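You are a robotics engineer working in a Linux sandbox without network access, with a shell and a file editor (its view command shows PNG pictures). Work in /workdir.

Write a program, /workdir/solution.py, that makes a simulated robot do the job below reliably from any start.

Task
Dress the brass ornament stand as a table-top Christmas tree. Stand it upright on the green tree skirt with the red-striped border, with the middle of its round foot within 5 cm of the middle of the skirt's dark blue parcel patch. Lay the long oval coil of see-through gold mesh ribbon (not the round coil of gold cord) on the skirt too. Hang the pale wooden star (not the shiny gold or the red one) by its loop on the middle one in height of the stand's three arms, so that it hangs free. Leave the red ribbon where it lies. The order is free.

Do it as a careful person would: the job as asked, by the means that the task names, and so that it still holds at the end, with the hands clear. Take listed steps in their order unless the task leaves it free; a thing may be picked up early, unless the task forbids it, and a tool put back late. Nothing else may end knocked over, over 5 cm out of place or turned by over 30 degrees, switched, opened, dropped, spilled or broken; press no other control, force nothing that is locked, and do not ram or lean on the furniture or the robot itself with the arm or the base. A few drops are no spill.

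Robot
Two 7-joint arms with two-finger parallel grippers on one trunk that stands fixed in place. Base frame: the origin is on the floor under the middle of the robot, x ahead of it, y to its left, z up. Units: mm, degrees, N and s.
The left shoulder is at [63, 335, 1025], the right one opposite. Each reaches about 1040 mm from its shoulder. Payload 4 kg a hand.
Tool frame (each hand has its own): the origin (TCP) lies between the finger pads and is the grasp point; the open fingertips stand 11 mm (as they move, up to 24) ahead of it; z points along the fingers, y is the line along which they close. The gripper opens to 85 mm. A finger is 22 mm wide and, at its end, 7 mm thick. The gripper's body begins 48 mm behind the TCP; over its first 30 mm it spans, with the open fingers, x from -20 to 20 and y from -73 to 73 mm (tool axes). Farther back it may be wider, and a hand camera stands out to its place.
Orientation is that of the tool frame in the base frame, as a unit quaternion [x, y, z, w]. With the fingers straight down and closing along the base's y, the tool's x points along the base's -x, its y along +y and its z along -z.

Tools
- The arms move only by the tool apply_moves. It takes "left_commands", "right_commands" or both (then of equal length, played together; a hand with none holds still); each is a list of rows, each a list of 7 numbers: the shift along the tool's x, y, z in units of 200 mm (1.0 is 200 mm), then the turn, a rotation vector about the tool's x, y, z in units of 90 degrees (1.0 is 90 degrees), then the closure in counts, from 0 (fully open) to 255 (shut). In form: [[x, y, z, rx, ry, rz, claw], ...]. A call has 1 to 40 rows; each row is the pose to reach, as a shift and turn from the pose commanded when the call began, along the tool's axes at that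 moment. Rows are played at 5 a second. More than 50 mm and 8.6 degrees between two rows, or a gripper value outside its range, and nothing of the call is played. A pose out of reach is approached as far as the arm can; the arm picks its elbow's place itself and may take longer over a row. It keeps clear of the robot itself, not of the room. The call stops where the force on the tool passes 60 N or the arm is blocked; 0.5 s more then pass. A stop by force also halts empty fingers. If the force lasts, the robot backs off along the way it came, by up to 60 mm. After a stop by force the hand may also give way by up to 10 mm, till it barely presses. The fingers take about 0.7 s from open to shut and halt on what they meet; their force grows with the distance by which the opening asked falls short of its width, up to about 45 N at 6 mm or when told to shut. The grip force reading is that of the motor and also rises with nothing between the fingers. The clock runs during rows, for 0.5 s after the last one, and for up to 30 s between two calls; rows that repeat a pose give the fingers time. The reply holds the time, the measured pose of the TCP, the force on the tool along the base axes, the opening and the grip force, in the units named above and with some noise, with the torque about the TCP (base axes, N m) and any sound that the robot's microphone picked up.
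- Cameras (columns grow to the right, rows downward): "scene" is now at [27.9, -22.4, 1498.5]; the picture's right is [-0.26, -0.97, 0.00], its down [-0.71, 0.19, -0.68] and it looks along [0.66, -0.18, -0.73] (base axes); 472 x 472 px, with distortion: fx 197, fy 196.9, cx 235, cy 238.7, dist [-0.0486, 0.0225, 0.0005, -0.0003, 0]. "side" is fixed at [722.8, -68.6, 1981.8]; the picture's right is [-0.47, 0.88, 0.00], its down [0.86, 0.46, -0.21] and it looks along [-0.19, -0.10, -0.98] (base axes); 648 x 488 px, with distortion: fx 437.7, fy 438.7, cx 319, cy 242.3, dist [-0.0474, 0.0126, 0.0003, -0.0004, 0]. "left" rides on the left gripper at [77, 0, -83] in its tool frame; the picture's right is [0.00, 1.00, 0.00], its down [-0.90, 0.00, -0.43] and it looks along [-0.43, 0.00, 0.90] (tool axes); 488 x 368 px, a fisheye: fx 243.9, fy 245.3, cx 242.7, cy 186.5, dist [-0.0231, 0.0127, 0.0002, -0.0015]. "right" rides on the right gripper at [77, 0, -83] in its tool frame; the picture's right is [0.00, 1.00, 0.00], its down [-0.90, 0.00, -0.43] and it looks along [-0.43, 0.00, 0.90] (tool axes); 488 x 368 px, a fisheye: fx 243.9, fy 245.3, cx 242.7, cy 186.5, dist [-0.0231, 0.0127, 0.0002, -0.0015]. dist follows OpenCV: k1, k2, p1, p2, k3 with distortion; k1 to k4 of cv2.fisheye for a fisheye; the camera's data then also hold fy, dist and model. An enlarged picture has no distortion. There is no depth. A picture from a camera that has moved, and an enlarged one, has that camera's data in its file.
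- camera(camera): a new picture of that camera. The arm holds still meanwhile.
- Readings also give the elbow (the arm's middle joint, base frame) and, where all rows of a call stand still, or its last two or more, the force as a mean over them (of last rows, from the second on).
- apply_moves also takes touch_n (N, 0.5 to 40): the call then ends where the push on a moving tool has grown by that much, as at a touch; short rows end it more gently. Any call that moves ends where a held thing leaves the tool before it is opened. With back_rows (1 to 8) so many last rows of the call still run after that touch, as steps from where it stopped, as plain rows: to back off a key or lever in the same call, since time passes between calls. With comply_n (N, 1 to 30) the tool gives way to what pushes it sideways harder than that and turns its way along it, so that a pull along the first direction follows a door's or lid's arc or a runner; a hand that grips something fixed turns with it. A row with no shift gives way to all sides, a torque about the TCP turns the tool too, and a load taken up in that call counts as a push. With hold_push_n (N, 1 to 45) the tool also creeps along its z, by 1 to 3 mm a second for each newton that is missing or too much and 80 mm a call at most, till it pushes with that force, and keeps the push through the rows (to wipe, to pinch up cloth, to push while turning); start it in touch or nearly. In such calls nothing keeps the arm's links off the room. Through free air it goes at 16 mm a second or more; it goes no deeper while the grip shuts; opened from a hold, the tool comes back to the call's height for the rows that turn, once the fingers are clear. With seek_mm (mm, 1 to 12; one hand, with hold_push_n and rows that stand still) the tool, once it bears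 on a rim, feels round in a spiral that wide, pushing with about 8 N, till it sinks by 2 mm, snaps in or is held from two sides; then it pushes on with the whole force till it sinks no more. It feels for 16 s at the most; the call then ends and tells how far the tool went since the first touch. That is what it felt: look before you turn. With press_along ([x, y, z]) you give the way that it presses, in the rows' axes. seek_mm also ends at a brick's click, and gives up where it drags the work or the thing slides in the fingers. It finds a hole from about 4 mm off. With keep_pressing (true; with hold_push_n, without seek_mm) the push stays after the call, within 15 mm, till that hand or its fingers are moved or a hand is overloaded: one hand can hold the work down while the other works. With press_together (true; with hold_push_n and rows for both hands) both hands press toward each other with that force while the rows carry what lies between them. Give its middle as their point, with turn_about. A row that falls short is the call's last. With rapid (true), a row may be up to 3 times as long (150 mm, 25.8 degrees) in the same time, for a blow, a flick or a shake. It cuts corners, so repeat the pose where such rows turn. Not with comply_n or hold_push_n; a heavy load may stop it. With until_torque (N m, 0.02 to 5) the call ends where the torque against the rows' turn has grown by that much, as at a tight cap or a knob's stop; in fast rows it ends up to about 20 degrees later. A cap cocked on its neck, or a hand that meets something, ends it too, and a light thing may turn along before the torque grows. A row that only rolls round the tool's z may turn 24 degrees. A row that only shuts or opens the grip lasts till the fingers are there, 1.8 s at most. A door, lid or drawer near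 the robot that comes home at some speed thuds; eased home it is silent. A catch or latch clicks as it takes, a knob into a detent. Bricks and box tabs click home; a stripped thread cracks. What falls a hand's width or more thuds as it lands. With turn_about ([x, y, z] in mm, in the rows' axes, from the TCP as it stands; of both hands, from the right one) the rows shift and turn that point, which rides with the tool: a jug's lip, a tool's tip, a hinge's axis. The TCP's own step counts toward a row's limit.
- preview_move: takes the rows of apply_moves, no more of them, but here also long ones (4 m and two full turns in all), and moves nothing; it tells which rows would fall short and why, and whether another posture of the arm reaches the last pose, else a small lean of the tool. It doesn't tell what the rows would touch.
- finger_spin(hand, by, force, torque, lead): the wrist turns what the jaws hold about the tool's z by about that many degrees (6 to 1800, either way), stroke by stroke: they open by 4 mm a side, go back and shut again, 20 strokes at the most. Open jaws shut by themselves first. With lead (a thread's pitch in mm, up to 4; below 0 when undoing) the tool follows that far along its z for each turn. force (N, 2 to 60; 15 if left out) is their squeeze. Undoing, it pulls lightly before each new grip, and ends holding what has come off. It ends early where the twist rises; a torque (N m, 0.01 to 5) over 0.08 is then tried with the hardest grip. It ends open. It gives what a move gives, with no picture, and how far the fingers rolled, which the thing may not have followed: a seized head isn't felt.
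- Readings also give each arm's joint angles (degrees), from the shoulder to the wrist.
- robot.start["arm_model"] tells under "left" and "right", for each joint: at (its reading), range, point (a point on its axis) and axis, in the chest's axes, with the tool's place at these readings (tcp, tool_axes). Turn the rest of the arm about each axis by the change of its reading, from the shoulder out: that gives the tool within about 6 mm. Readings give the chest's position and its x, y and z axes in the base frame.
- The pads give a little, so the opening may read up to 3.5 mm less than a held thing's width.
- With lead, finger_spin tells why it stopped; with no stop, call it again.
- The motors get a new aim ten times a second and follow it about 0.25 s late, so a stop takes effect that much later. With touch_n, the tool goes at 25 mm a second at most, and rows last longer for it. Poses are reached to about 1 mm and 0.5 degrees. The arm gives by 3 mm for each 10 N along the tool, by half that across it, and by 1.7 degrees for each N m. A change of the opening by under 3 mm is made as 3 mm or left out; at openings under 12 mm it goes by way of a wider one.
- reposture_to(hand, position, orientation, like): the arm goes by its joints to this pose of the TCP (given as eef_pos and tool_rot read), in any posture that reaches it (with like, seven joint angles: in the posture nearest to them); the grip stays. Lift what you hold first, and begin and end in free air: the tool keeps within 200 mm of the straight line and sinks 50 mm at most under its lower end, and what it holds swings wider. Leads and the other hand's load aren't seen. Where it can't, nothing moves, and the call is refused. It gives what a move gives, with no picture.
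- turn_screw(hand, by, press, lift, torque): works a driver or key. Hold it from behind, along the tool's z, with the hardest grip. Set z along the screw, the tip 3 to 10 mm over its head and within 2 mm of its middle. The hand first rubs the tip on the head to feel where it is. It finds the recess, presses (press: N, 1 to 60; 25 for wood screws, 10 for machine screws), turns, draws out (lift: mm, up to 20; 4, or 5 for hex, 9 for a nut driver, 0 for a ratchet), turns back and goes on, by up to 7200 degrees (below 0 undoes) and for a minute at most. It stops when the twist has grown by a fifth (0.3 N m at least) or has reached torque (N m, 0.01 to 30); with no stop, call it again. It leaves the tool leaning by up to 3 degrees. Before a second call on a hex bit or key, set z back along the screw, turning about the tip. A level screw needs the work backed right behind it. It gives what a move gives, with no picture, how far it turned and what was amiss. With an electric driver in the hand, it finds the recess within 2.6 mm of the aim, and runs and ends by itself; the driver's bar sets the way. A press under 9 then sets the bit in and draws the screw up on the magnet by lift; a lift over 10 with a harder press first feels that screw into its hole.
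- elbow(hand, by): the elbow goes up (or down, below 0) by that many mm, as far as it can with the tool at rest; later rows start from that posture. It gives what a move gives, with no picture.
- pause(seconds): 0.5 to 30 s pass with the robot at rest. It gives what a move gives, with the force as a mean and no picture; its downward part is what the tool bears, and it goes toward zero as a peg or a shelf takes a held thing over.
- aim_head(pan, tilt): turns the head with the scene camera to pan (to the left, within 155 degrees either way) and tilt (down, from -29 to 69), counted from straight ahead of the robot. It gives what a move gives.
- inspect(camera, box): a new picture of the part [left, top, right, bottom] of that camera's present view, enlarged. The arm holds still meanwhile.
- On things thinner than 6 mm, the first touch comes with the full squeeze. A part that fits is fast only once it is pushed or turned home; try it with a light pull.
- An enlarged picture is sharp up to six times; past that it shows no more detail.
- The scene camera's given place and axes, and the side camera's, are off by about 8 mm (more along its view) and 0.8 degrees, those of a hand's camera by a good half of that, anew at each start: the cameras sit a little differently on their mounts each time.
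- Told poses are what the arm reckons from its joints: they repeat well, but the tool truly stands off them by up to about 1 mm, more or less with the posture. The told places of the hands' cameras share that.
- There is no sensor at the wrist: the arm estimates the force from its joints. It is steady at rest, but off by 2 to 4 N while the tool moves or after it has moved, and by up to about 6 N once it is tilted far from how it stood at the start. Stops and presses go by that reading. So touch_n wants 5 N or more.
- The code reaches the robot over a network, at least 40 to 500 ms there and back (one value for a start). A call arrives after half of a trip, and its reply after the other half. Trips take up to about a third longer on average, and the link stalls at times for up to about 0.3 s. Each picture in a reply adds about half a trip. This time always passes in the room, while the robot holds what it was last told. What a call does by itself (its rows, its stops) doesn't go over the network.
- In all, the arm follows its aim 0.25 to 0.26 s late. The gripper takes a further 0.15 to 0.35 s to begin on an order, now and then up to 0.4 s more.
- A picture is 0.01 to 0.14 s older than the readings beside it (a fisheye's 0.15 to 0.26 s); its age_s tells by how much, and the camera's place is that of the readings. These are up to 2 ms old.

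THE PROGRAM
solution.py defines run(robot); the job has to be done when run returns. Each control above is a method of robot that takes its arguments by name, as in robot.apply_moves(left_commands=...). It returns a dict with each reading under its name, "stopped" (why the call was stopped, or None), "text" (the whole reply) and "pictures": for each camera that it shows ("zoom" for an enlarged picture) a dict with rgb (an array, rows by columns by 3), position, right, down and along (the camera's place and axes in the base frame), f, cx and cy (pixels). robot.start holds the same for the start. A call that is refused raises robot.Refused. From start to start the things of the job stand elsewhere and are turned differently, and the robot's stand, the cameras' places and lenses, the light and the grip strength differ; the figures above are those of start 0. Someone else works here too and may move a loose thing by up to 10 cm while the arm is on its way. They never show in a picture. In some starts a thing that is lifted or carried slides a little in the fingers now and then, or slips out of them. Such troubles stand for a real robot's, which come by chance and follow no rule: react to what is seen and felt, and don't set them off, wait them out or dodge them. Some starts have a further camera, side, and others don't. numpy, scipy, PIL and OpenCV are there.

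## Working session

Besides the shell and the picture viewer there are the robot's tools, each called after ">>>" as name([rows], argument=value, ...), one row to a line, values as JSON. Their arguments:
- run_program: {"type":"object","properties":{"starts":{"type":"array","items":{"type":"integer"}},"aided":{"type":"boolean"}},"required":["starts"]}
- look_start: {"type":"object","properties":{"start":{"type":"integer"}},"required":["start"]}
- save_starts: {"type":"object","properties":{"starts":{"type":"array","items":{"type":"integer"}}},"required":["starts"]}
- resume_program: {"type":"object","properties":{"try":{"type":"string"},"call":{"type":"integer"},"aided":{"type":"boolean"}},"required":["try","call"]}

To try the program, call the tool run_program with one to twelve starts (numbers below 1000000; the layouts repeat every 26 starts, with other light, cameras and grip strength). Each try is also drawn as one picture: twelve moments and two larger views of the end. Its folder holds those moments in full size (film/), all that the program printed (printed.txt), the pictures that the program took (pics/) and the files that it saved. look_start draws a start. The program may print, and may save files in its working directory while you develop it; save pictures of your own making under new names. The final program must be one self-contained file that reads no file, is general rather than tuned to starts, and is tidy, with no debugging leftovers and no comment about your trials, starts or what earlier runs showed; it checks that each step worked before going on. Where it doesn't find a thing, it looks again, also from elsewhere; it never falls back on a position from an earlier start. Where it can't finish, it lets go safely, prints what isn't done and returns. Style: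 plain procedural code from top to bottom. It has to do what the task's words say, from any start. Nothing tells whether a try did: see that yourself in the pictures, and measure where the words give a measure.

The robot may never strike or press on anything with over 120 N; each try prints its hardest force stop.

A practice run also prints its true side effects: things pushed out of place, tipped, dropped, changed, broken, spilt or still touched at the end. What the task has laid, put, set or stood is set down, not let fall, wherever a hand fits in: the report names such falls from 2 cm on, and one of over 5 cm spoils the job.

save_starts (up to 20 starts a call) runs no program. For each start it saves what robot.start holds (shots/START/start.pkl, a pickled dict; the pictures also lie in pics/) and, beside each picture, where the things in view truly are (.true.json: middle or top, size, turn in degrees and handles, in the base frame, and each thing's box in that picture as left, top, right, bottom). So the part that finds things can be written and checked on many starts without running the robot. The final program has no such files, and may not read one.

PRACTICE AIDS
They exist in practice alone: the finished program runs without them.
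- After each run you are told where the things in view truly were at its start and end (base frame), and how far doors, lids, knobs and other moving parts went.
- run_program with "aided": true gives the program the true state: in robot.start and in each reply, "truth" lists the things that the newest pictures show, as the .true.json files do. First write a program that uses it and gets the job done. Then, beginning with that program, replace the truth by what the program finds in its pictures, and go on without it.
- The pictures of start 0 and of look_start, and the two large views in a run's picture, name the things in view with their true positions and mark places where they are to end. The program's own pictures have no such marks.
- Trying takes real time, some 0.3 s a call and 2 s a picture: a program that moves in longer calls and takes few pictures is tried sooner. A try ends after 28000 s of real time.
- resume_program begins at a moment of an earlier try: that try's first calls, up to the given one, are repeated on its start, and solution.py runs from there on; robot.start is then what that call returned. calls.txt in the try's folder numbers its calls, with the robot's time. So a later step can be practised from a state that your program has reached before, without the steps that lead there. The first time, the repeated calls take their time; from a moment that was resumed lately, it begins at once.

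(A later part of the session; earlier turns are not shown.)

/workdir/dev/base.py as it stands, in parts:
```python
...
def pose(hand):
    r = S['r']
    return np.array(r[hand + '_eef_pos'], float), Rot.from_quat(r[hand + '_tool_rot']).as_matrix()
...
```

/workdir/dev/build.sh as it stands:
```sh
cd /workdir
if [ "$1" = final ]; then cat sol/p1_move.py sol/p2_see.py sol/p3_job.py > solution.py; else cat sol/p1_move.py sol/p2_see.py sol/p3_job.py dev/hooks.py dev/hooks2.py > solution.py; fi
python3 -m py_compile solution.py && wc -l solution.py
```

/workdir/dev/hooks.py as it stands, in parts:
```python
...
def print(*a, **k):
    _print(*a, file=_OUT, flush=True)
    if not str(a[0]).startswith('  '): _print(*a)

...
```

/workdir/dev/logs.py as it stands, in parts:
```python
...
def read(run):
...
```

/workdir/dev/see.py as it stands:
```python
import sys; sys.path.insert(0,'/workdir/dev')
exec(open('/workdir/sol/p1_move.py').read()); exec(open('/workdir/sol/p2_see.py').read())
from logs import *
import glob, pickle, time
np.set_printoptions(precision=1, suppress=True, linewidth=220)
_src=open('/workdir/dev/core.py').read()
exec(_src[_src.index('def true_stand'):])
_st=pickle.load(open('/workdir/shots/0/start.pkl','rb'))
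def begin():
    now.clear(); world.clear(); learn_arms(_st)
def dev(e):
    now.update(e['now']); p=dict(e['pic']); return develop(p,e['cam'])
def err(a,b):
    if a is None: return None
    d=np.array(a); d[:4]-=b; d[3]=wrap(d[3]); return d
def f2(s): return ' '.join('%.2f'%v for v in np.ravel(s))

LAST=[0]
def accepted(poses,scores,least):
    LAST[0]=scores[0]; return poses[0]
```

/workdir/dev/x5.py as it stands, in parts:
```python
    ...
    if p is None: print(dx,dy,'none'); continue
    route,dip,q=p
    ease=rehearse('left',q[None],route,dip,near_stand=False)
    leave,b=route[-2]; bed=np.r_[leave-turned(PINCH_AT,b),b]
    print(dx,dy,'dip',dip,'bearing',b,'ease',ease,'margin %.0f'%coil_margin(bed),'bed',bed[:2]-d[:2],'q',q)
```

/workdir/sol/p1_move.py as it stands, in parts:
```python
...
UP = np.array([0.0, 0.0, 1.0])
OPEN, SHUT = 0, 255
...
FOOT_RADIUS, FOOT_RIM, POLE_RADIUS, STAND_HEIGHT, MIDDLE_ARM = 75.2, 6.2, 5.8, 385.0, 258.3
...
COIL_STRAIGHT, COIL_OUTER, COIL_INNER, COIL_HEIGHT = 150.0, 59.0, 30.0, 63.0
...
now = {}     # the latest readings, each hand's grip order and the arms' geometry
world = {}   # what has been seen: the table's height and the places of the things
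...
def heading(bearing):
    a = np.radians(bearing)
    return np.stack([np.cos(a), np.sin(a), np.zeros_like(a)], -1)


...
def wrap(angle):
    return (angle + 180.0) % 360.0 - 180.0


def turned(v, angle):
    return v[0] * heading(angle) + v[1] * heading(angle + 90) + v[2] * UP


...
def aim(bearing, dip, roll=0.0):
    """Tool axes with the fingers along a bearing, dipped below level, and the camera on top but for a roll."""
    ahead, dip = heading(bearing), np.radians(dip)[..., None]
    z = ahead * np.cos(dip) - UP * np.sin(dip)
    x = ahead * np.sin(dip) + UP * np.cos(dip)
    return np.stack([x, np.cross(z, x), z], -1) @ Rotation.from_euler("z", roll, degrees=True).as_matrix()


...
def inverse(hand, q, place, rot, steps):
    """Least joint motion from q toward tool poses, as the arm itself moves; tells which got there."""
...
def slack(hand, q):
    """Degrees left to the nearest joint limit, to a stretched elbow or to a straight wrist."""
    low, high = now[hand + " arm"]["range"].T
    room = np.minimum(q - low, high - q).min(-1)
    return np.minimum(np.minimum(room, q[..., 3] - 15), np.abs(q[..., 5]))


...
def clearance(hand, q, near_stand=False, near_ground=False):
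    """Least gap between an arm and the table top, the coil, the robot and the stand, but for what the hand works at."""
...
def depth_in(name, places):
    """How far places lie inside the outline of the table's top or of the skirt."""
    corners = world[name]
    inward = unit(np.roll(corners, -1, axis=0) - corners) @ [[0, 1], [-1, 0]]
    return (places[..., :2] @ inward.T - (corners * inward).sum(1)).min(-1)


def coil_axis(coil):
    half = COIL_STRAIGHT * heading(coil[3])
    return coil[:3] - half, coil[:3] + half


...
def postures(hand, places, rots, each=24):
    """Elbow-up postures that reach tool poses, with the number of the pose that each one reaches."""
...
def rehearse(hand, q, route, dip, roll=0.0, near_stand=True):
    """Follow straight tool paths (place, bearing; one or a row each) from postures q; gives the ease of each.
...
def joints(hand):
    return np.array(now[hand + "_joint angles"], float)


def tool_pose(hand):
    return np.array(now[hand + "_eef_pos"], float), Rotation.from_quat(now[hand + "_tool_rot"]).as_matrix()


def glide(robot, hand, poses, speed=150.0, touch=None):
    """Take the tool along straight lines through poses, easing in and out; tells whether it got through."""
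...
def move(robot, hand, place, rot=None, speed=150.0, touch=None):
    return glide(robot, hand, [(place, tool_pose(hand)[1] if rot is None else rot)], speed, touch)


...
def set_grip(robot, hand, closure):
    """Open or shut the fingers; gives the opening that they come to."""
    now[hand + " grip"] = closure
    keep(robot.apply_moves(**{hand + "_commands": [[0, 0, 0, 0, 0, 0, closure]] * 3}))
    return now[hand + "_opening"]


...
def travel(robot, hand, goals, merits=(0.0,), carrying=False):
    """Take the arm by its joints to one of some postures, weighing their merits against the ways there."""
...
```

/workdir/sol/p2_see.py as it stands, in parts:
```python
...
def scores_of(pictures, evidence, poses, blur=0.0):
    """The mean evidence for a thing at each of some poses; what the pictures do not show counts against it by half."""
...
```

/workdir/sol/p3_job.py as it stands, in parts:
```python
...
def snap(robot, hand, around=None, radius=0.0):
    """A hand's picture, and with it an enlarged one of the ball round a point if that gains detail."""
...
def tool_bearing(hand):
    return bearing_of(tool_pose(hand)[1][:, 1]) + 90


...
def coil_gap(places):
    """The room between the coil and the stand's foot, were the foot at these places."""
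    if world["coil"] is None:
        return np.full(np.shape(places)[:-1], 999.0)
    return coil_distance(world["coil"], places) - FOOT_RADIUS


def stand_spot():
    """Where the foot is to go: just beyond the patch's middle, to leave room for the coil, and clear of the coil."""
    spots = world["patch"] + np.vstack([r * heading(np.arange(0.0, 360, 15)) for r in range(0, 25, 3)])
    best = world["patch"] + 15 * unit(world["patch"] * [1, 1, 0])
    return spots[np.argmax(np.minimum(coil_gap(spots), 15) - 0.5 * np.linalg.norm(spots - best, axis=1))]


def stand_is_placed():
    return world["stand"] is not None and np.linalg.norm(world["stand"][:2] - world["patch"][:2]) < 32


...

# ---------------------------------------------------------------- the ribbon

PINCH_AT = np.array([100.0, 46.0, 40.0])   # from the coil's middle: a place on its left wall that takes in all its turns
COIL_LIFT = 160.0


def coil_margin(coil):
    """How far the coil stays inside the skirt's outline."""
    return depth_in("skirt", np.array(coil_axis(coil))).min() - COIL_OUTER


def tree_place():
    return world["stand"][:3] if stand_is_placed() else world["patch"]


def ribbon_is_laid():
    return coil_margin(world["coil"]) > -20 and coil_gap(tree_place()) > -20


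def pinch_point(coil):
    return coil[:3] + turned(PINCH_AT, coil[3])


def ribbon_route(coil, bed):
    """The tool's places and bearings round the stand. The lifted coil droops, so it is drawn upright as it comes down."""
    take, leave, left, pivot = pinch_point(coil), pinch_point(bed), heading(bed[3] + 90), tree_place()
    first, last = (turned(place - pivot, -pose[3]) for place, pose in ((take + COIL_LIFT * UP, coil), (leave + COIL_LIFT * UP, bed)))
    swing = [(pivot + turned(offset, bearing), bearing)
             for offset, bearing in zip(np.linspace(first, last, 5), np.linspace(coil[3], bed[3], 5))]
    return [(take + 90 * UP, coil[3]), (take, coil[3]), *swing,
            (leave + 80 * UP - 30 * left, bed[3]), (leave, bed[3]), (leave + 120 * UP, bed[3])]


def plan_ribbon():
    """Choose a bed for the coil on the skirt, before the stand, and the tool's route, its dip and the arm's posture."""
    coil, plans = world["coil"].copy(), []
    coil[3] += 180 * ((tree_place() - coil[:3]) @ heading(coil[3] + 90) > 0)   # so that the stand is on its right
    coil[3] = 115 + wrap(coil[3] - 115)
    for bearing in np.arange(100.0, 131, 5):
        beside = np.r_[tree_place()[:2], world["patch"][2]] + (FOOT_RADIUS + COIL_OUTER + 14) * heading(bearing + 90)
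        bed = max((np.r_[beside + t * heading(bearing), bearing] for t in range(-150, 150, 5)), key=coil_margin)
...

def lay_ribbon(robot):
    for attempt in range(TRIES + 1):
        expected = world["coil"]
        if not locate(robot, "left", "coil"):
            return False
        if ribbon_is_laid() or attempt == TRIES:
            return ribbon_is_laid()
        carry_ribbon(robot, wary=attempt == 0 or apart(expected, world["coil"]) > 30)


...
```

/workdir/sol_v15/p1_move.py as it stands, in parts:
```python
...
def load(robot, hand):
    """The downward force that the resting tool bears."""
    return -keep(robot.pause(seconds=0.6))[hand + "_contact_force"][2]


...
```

```bash
cd /workdir; cat > dev/x6.py <<'E'
exec(open('/workdir/dev/see.py').read()); exec(open('/workdir/sol/p3_job.py').read())
L=read('runs/018_start58'); begin()
i=[i for i,e in enumerate(L) if 'carry_ribbon' in e['tag']][0]
now.update(L[i-1]['now']); W=dict(L[i]['world']); W['table']=float(W['table'])
print(now['left arm']['range'].T)
for dx,dy in ((0,0),(0,-100)):
  d=np.array([dx,dy,0.]); world.update(W); world['patch']=W['patch']+d; world['skirt']=W['skirt']+d[:2]; world['coil']=W['coil']+np.r_[d,0]
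  world['stand']=np.r_[stand_spot(),270.]; coil=world['coil']
  for bearing in (110.,115.,120.,125.):
    beside = np.r_[tree_place()[:2], world["patch"][2]] + (FOOT_RADIUS + COIL_OUTER + 14) * heading(bearing + 90)
    bed = max((np.r_[beside + t * heading(bearing), bearing] for t in range(-150, 150, 5)), key=coil_margin)
    route = ribbon_route(coil, bed)
    for dip in (55.,60.,65.,70.,75.):
      q,_=postures('left',route[0][0],aim(coil[3],dip),each=60)
      if not len(q): continue
      e=rehearse('left',q,route,dip,near_stand=False); k=e.argmax()
      print(dx,dy,bearing,dip,'margin %.0f'%coil_margin(bed),np.array([rehearse('left',q[k:k+1],route[:n],dip,near_stand=False)[0] for n in range(1,len(route)+1)]),q[k])
E
python3 dev/x6.py
```

```text
[[-175. -126. -175.    2. -175. -117. -175.]
 [ 175.  126.  175.  145.  175.  117.  175.]]
0 0 110.0 55.0 margin 5 [31.  21.  21.  21.  21.  21.  16.6 16.6 16.6 16.6] [-16.1  55.2 -16.9  60.7  15.2  31.   -0.1]
0 0 110.0 60.0 margin 5 [37.5 31.2 30.9 30.9 30.9 30.9 21.  21.  21.  21. ] [-13.4  57.2 -12.9  52.5   9.4  41.4   3.8]
0 0 110.0 65.0 margin 5 [28.3 28.3 19.7 19.7 19.7 19.7 19.7 19.7 19.7 19.7] [ -1.7  60.3  20.4  43.3 -26.1  54.7  19.1]
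0 0 110.0 70.0 margin 5 [15.8 15.8  0.3  0.3  0.3  0.3  0.3  0.3  0.3  0.3] [  5.2  71.4  68.3  30.8 -70.2  77.1  23.9]
0 0 115.0 55.0 margin 14 [31.1 21.1 21.1 21.1 21.1 21.1 12.6 12.6 12.6 12.6] [-16.4  55.3 -17.7  60.7  16.4  31.1  -0.8]
0 0 115.0 60.0 margin 14 [37.4 31.5 30.8 30.8 30.8 30.8 17.6 17.6 17.6 17.6] [-14.5  57.5 -15.8  52.4  13.1  41.6   1.8]
0 0 115.0 65.0 margin 14 [28.  28.  19.4 19.4 19.4 19.4 19.4 19.4 19.4 19.4] [ -4.9  59.8  10.1  43.  -15.3  53.3  14.7]
0 0 115.0 70.0 margin 14 [15.8 15.8  0.3  0.3  0.3  0.3  0.3  0.3  0.3  0.3] [  5.2  71.4  68.3  30.8 -70.2  77.1  23.9]
0 0 120.0 55.0 margin 21 [31.1 21.1 21.1 21.1 21.1 21.1  5.6  5.6  5.6  5.6] [-16.4  55.3 -17.7  60.7  16.4  31.1  -0.8]
0 0 120.0 60.0 margin 21 [37.4 31.5 30.8 30.8 30.8 30.8 11.8 11.8 11.8 11.8] [-14.5  57.5 -15.8  52.4  13.1  41.6   1.8]
0 0 120.0 65.0 margin 21 [27.3 27.3 18.6 18.6 18.6 18.6 17.8 17.8 17.8 17.8] [-13.1  61.  -15.9  42.3  13.   53.1   2.7]
0 0 120.0 70.0 margin 21 [15.8 15.8  0.3  0.3  0.3  0.3  0.3  0.3  0.3  0.3] [  5.2  71.4  68.3  30.8 -70.2  77.1  23.9]
0 0 125.0 55.0 margin 23 [32.9 22.8 22.8 22.8 22.8 22.8 -9.9 -9.9 -9.9 -9.9] [-20.1  56.9 -26.9  60.4  29.6  32.9  -8.7]
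0 0 125.0 60.0 margin 23 [37.1 33.2 30.5 30.5 30.5 30.5  0.2  0.2  0.2  0.2] [-18.4  59.1 -27.   52.1  26.6  43.3  -5. ]
0 0 125.0 65.0 margin 23 [27.3 27.3 18.6 18.6 18.6 18.6  8.4  8.4  8.4  8.4] [-13.1  61.  -15.9  42.3  13.   53.1   2.7]
0 0 125.0 70.0 margin 23 [15.6 15.6 -0.  -0.  -0.  -0.  -0.  -0.  -0.  -0. ] [  3.2  68.7  53.4  30.6 -55.7  73.1  21.9]
0 -100 110.0 55.0 margin 5 [29.7 19.6 19.6 19.6 19.6 19.6  1.2  1.2  1.2  1.2] [ -4.8  53.6 -11.5  63.   18.   29.7 -12.2]
0 -100 110.0 60.0 margin 5 [39.9 29.9 29.9 29.9 29.9 29.9  8.   8.   8.   8. ] [ -4.   55.9 -11.   54.9  14.1  40.1  -8.2]
0 -100 110.0 65.0 margin 5 [30.1 30.1 22.  22.  22.  22.  14.4 14.4 14.4 14.4] [ -3.4  59.3 -11.5  45.1  12.8  51.4  -6.1]
0 -100 110.0 70.0 margin 5 [19.3 19.3  6.6  6.6  6.6  6.6  6.6  6.6  6.6  6.6] [ 13.2  68.1  56.1  34.3 -55.6  71.7  15.5]
0 -100 115.0 55.0 margin 14 [31.7 21.4 21.4 21.4 21.4 21.4 -4.  -4.  -4.  -4. ] [ -8.8  54.9 -21.   62.7  31.5  31.7 -20.5]
0 -100 115.0 60.0 margin 14 [39.9 29.9 29.9 29.9 29.9 29.9  4.1  4.1  4.1  4.1] [ -4.   55.9 -11.   54.9  14.1  40.1  -8.2]
0 -100 115.0 65.0 margin 14 [30.1 30.1 22.  22.  22.  22.  11.4 11.4 11.4 11.4] [ -3.4  59.3 -11.5  45.1  12.8  51.4  -6.1]
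0 -100 115.0 70.0 margin 14 [19.1 19.1  6.4  6.4  6.4  6.4  6.4  6.4  6.4  6.4] [ 11.5  66.5  47.   34.1 -46.8  69.3  13.6]
0 -100 120.0 55.0 margin 20 [ 45.2  36.6  36.6  36.6  36.6  14.9 -90.  -90.  -90.  -90. ] [-20.3  63.5 -53.8  62.   70.1  45.2 -38.5]
0 -100 120.0 60.0 margin 20 [39.6 31.8 31.8 31.8 31.8 29.3 -4.9 -4.9 -4.9 -4.9] [ -8.3  57.3 -22.3  54.6  27.8  41.9 -15.5]
0 -100 120.0 65.0 margin 20 [29.8 29.8 21.7 21.7 21.7 21.7  5.   5.   5.   5. ] [ -6.9  60.6 -22.7  44.8  25.1  52.8 -11.4]
0 -100 120.0 70.0 margin 20 [18.8 18.8  6.1  6.1  6.1  6.1  5.8  5.8  5.8  5.8] [  8.8  64.8  34.3  33.8 -34.3  66.7  10.3]
0 -100 125.0 55.0 margin 21 [ 45.2  36.6  36.6  36.6  35.9  10.2 -90.  -90.  -90.  -90. ] [-20.3  63.5 -53.8  62.   70.1  45.2 -38.5]
0 -100 125.0 60.0 margin 21 [ 38.9  38.9  32.5  32.5  32.5  14.3 -90.  -90.  -90.  -90. ] [-18.2  65.6 -55.7  53.9  64.7  53.4 -30.5]
0 -100 125.0 65.0 margin 21 [ 29.2  29.2  21.   21.   21.   18.6 -90.  -90.  -90.  -90. ] [-15.1  67.8 -56.4  44.2  60.4  61.9 -23.4]
0 -100 125.0 70.0 margin 21 [17.2 17.2  4.4  4.4  4.4  4.4  0.3  0.3  0.3  0.3] [ -4.9  65.1 -22.5  32.2  23.   64.9  -7.6]
```

```bash
cd /workdir; cat >> dev/x6.py <<'E'
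print()
for bearing,dip in ((115.,65.),(120.,65.),(115.,70.)):
    beside = np.r_[tree_place()[:2], world["patch"][2]] + (FOOT_RADIUS + COIL_OUTER + 14) * heading(bearing + 90)
    bed = max((np.r_[beside + t * heading(bearing), bearing] for t in range(-150, 150, 5)), key=coil_margin)
    route = ribbon_route(coil, bed)
    q,_=postures('left',route[0][0],aim(coil[3],dip),each=60)
    e=rehearse('left',q,route,dip,near_stand=False); q=q[e.argmax()][None]
    for (p0,b0),(p1,b1) in zip(route,route[1:]):
        for t in np.linspace(0,1,8)[1:]: q,ok=inverse('left',q,p0+t*(p1-p0),aim(np.array([b0+t*(b1-b0)]),dip),3)
        print(p1,round(b1),q[0],slack('left',q),clearance('left',q,False,True))
    print()
E
python3 dev/x6.py | tail -32
```

```text
0 -100 125.0 70.0 margin 21 [17.2 17.2  4.4  4.4  4.4  4.4  0.3  0.3  0.3  0.3] [ -4.9  65.1 -22.5  32.2  23.   64.9  -7.6]

[855.  324.1 796.8] 0 [ -3.3  64.7 -10.3  50.3  13.7  40.9  -7.5] [35.3] [32.7]
[855.  324.1 956.8] 0 [ -3.   57.1 -12.   37.   12.1  61.7  -4.8] [22.] [124.4]
[727.3 323.1 959.3] 29 [  8.6  38.7   2.9  72.3  16.4  49.4 -44. ] [49.4] [150.]
[621.  268.2 961.8] 58 [ 28.2  34.1  15.1  81.3  18.1  59.5 -82.1] [57.5] [153.2]
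[555.3 178.  964.3] 86 [  40.7   40.    20.4   70.8   10.6   80.1 -112.7] [36.9] [125.]
[537.5  75.7 966.8] 115 [  42.4   53.8   23.3   42.7   -2.9  105.6 -140.2] [11.4] [118.]
[564.7  88.4 886.8] 115 [  40.2   59.6   22.8   45.5   -3.7   96.9 -139.6] [20.1] [99.4]
[537.5  75.7 806.8] 115 [  43.5   62.1   22.    55.8   -5.    85.  -142.9] [32.] [95.7]
[537.5  75.7 926.8] 115 [  43.    55.1   23.    47.7   -3.3   99.6 -141. ] [17.4] [116.2]

[855.  324.1 796.8] 0 [ -6.9  65.9 -20.7  50.   26.9  42.4 -14. ] [35.] [32.7]
[855.  324.1 956.8] 0 [ -6.1  58.3 -23.9  36.7  23.9  62.8  -8.9] [21.7] [124.4]
[720.4 321.7 959.3] 30 [  2.4  38.7  -9.4  73.2  27.6  51.5 -53. ] [51.5] [150.3]
[610.7 259.8 961.8] 60 [ 21.1  33.7   0.9  81.2  27.2  63.4 -92.4] [53.6] [155.5]
[547.9 160.6 964.3] 90 [  34.4   40.7    5.7   67.8   17.9   84.8 -123.3] [32.2] [139.8]
[539.3  52.  966.8] 120 [  37.9   57.8    9.2   32.7    4.2  112.  -150.6] [5.] [123.9]
[565.3  67.  886.8] 120 [  35.8   62.5    9.2   37.1    4.2  102.6 -149.9] [14.4] [100.1]
[539.3  52.  806.8] 120 [  38.5   64.4    8.5   48.     3.3   90.4 -154. ] [21.] [95.7]
[539.3  52.  926.8] 120 [  38.2   58.4    9.    38.7    4.   105.5 -151.7] [11.5] [123.]

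[855.  324.1 796.8] 0 [ 12.9  71.4  44.9  41.1 -49.2  59.2  17.6] [26.1] [36.4]
[855.  324.1 956.8] 0 [  7.8  65.1  47.9  21.4 -45.9  80.    8.1] [6.4] [112.7]
[727.3 323.1 959.3] 29 [ 32.1  50.4  60.1  67.3 -39.4  63.9  -8.1] [52.3] [134.]
[621.  268.2 961.8] 58 [ 52.2  50.5  74.2  80.1 -35.3  68.8 -40.6] [48.2] [87.4]
[555.3 178.  964.3] 86 [ 61.7  57.   81.7  73.6 -36.7  87.3 -76.3] [29.7] [46.7]
[537.5  75.7 966.8] 115 [  57.3   63.6   81.5   50.7  -46.   110.1 -116.4] [6.9] [69.5]
[564.7  88.4 886.8] 115 [  55.1   69.9   79.2   53.6  -49.4  102.6 -115.2] [14.4] [76.9]
[537.5  75.7 806.8] 115 [  60.6   75.1   77.3   63.5  -52.7   94.  -114.5] [23.] [56.5]
[537.5  75.7 926.8] 115 [  58.8   66.2   80.8   55.4  -47.2  105.5 -115.5] [11.5] [63.2]
```

```bash
cd /workdir; python3 - <<'E'
s=open('sol/p3_job.py').read()
a=s.index('# ---------------------------------------------------------------- the ribbon')
b=s.index('def lay_ribbon')
new='''# ---------------------------------------------------------------- the ribbon

# Places on the coil's left wall that take in all its turns, from its middle; the first keeps its loose end in.
PINCHES = np.array([[100.0, 46, 40], [50, 46, 40], [0, 46, 40]])
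COIL_LIFT = 160.0


def coil_margin(coil):
    """How far the coil stays inside the skirt's outline."""
    return depth_in("skirt", np.array(coil_axis(coil))).min() - COIL_OUTER


def tree_place():
    return world["stand"][:3] if stand_is_placed() else world["patch"]


def ribbon_is_laid():
    return coil_margin(world["coil"]) > -20 and coil_gap(tree_place()) > -20


def coil_bed(bearing):
    """Where a coil with this bearing lies best on the skirt, with the stand on its right."""
    beside = np.r_[tree_place()[:2], world["patch"][2]] + (FOOT_RADIUS + COIL_OUTER + 20) * heading(bearing + 90)
    return max((np.r_[beside + t * heading(bearing), bearing] for t in range(-150, 150, 5)), key=coil_margin)


def ribbon_route(coil, bed, pinch):
    """The tool's places and bearings round the stand. The lifted coil droops, so it is drawn upright as it comes down."""
    pivot, (take, leave) = tree_place(), (pose[:3] + turned(pinch, pose[3]) for pose in (coil, bed))
    first, last = turned(take - pivot, -coil[3]), turned(leave - pivot, -bed[3])
    swing = [(pivot + turned(offset, bearing) + COIL_LIFT * UP, bearing)
             for offset, bearing in zip(np.linspace(first, last, 5), np.linspace(coil[3], bed[3], 5))]
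    return [(take + 90 * UP, coil[3]), (take, coil[3]), *swing,
            (leave + turned([0, -30, 80], bed[3]), bed[3]), (leave, bed[3]), (leave + 120 * UP, bed[3])]


def plan_ribbon():
    """Choose a bed for the coil before the stand; gives the pinch, the tool's route, its dip and the arm's posture."""
    coil, beds = world["coil"].copy(), [coil_bed(bearing) for bearing in np.arange(105.0, 126, 5)]
    coil[3] += 180 * ((tree_place() - coil[:3]) @ heading(coil[3] + 90) > 0)   # so that the stand is on its right
    coil[3] = 115 + wrap(coil[3] - 115)
    for pinch in PINCHES:
        plans = []
        for dip in np.arange(55.0, 81, 5):
            routes = [ribbon_route(coil, bed, pinch) for bed in beds]
            q, _ = postures("left", routes[0][0][0], aim(coil[3], dip))
            for bed, route in zip(beds, routes):
                ease = rehearse("left", q, route, dip, near_stand=False)
                merit = np.minimum(ease, 25) - 0.03 * np.abs(q - joints("left")).sum(1) - 0.05 * np.abs(q[:, 2])
                merit += 0.7 * min(coil_margin(bed), 22) - 0.5 * abs(bed[3] - 115) - 0.2 * abs(dip - 70)
                plans += [(merit[k], pinch, route, dip, q[k]) for k in np.flatnonzero(ease > 7)]
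        if plans:
            return max(plans, key=lambda plan: plan[0])[1:]
    return None


def holds_ribbon():
    return now["left_opening"] > 1


def carry_ribbon(robot, wary):
    """Pinch the coil's wall and lay the coil on its bed; the hand ends open and above the table."""
    plan = plan_ribbon()
    if plan is None or not travel(robot, "left", plan[3]):
        return
    pinch, route, dip, _ = plan
    if wary and scores_of(snap(robot, "left"), coil_evidence, world["coil"][None], 5)[0] < -1:
        return
    _, take, lift, *swing, low, leave, away = [(p, aim(b, dip)) for p, b in route]
    if move(robot, "left", *take, speed=60, touch=12):
        set_grip(robot, "left", SHUT)
        for poses, speed in (([lift], 60), (swing, 110), ([low, leave], 55)):
            if not (holds_ribbon() and glide(robot, "left", poses, speed)):
                break
        place, bearing = tool_pose("left")[0], tool_bearing("left")
        if holds_ribbon() and place[2] > leave[0][2] + 8:
            move(robot, "left", np.r_[place[:2], leave[0][2]], speed=40, touch=8)
        world["coil"] = np.r_[(place - turned(pinch, bearing))[:2], world["patch"][2], bearing]
        set_grip(robot, "left", 80)
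    move(robot, "left", np.r_[tool_pose("left")[0][:2], away[0][2]], speed=80)
    set_grip(robot, "left", OPEN)


'''
s=s[:a]+new+s[b:]
open('sol/p3_job.py','w').write(s)
s=open('dev/x5.py').read().replace("route,dip,q=p","pinch,route,dip,q=p").replace("PINCH_AT","pinch").replace("print(dx,dy,'dip'","print(dx,dy,pinch[0],'dip'")
open('dev/x5.py','w').write(s)
E
time python3 dev/x5.py; bash dev/build.sh; python3 - <<'E'
import json,glob
for k in range(26):
    d=json.load(open(f'/workdir/shots/{k}/pics/000_scene.true.json'))
    d=d if isinstance(d,list) else d.get('things',d)
    n={t['name']:t for t in d}
    g=lambda a:n.get(a,{})
    print(k,g('tree skirt').get('centre'),g('brass ornament stand').get('centre'),g('brass ornament stand').get('yaw'),g('wooden star ornament').get('centre'),g('wooden star ornament').get('yaw'),g('gold wired mesh ribbon').get('centre'))
E
```

```text
[745.  158.1 766.8] [755.  378.1 756.8   0. ] [758.1 162.8 770.  257.9]
0 0 100.0 dip 65.0 bearing 115.0 ease [19.1] margin 12 bed [615.5 105.9] q [-8.2 59.9  0.1 42.7 -4.4 52.7 10.1]
0 -50 100.0 dip 65.0 bearing 115.0 ease [18.6] margin 12 bed [615.5 105.9] q [-6.7 59.3 -8.5 44.7  7.2 51.4  0.7]
0 -100 100.0 dip 65.0 bearing 115.0 ease [12.7] margin 12 bed [613.9 106.6] q [-1.8 58.9 -6.6 45.3  7.4 51.1 -3.8]
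-50 0 100.0 dip 70.0 bearing 115.0 ease [28.8] margin 12 bed [615.5 105.9] q [-8.3 54.9  0.5 51.5 -4.1 53.8 10.3]
-50 -100 100.0 dip 70.0 bearing 115.0 ease [25.1] margin 12 bed [613.9 106.6] q [-2.7 54.2 -7.8 53.7  8.3 52.5 -4.7]
-100 0 100.0 dip 70.0 bearing 115.0 ease [34.6] margin 12 bed [615.5 105.9] q [-10.   47.7  -1.6  67.   -2.7  45.6  10.7]
-100 -50 100.0 dip 70.0 bearing 115.0 ease [32.8] margin 12 bed [615.5 105.9] q [-4.1 46.8  0.6 68.6 -2.8 44.6  6.1]
-100 -100 100.0 dip 70.0 bearing 115.0 ease [28.4] margin 12 bed [613.9 106.6] q [ 1.9 46.6  2.9 69.2 -2.9 44.3  1.4]
1283 solution.py
0 [726.0, 65.0, 766.0] [489.0, -442.0, 952.0] -144.0 [430.0, -103.0, 764.0] 180.0 [708.0, 381.0, 792.0]
1 [726.0, -35.0, 766.0] [462.0, -524.0, 952.0] -170.0 [430.0, -203.0, 764.0] 180.0 [708.0, 281.0, 792.0]
2 [776.0, -35.0, 766.0] [541.0, -463.0, 952.0] -89.0 [480.0, -203.0, 764.0] 180.0 [758.0, 281.0, 792.0]
3 [676.0, 66.0, 766.0] [580.0, -359.0, 952.0] 32.0 [380.0, -103.0, 764.0] -180.0 [658.0, 382.0, 792.0]
4 [776.0, 15.0, 766.0] [660.0, -540.0, 952.0] -23.0 [480.0, -153.0, 764.0] 180.0 [758.0, 331.0, 792.0]
5 [726.0, 65.0, 766.0] [617.0, -277.0, 952.0] 88.0 [430.0, -103.0, 764.0] 180.0 [708.0, 381.0, 792.0]
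6 [776.0, 65.0, 766.0] [527.0, -433.0, 952.0] 60.0 [480.0, -103.0, 764.0] 180.0 [758.0, 381.0, 792.0]
7 [726.0, 65.0, 766.0] [660.0, -374.0, 952.0] -6.0 [430.0, -103.0, 764.0] 180.0 [708.0, 381.0, 792.0]
8 [726.0, 65.0, 766.0] [619.0, -361.0, 952.0] -66.0 [430.0, -103.0, 764.0] 180.0 [708.0, 381.0, 792.0]
9 [676.0, -35.0, 766.0] [542.0, -571.0, 952.0] -138.0 [380.0, -203.0, 764.0] 180.0 [658.0, 281.0, 792.0]
10 [726.0, 15.0, 766.0] [648.0, -441.0, 952.0] -120.0 [430.0, -153.0, 764.0] 180.0 [708.0, 331.0, 792.0]
11 [776.0, -35.0, 766.0] [511.0, -528.0, 952.0] -155.0 [480.0, -203.0, 764.0] 180.0 [758.0, 281.0, 792.0]
12 [726.0, 65.0, 766.0] [569.0, -385.0, 952.0] 129.0 [430.0, -103.0, 764.0] 180.0 [708.0, 381.0, 792.0]
13 [776.0, 15.0, 766.0] [791.0, -424.0, 952.0] -66.0 [480.0, -153.0, 764.0] 180.0 [758.0, 331.0, 792.0]
14 [676.0, 65.0, 766.0] [556.0, -444.0, 952.0] 68.0 [380.0, -103.0, 764.0] 180.0 [658.0, 381.0, 792.0]
15 [676.0, 16.0, 766.0] [617.0, -411.0, 952.0] 24.0 [380.0, -153.0, 764.0] -180.0 [658.0, 332.0, 792.0]
16 [676.0, 16.0, 766.0] [640.0, -380.0, 952.0] -106.0 [380.0, -153.0, 764.0] -180.0 [658.0, 332.0, 792.0]
17 [776.0, 65.0, 766.0] [729.0, -311.0, 952.0] -127.0 [480.0, -103.0, 764.0] 180.0 [758.0, 381.0, 792.0]
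18 [676.0, -35.0, 766.0] [577.0, -382.0, 952.0] 80.0 [380.0, -203.0, 764.0] 180.0 [658.0, 281.0, 792.0]
19 [776.0, 66.0, 766.0] [559.0, -397.0, 952.0] 34.0 [480.0, -103.0, 764.0] -180.0 [758.0, 382.0, 792.0]
20 [776.0, 65.0, 766.0] [798.0, -410.0, 952.0] 59.0 [480.0, -103.0, 764.0] 180.0 [758.0, 381.0, 792.0]
21 [726.0, -34.0, 766.0] [580.0, -595.0, 952.0] 79.0 [430.0, -203.0, 764.0] -180.0 [708.0, 282.0, 792.0]
22 [726.0, 15.0, 766.0] [471.0, -336.0, 952.0] 3.0 [430.0, -153.0, 764.0] 180.0 [708.0, 331.0, 792.0]
23 [726.0, 65.0, 766.0] [575.0, -451.0, 952.0] -46.0 [430.0, -103.0, 764.0] 180.0 [708.0, 381.0, 792.0]
24 [726.0, 15.0, 766.0] [733.0, -443.0, 952.0] 159.0 [430.0, -153.0, 764.0] 180.0 [708.0, 331.0, 792.0]
25 [726.0, 15.0, 766.0] [502.0, -530.0, 952.0] 5.0 [430.0, -153.0, 764.0] 180.0 [708.0, 331.0, 792.0]
real	0m13.846s
user	0m13.990s
sys	0m0.056s
```

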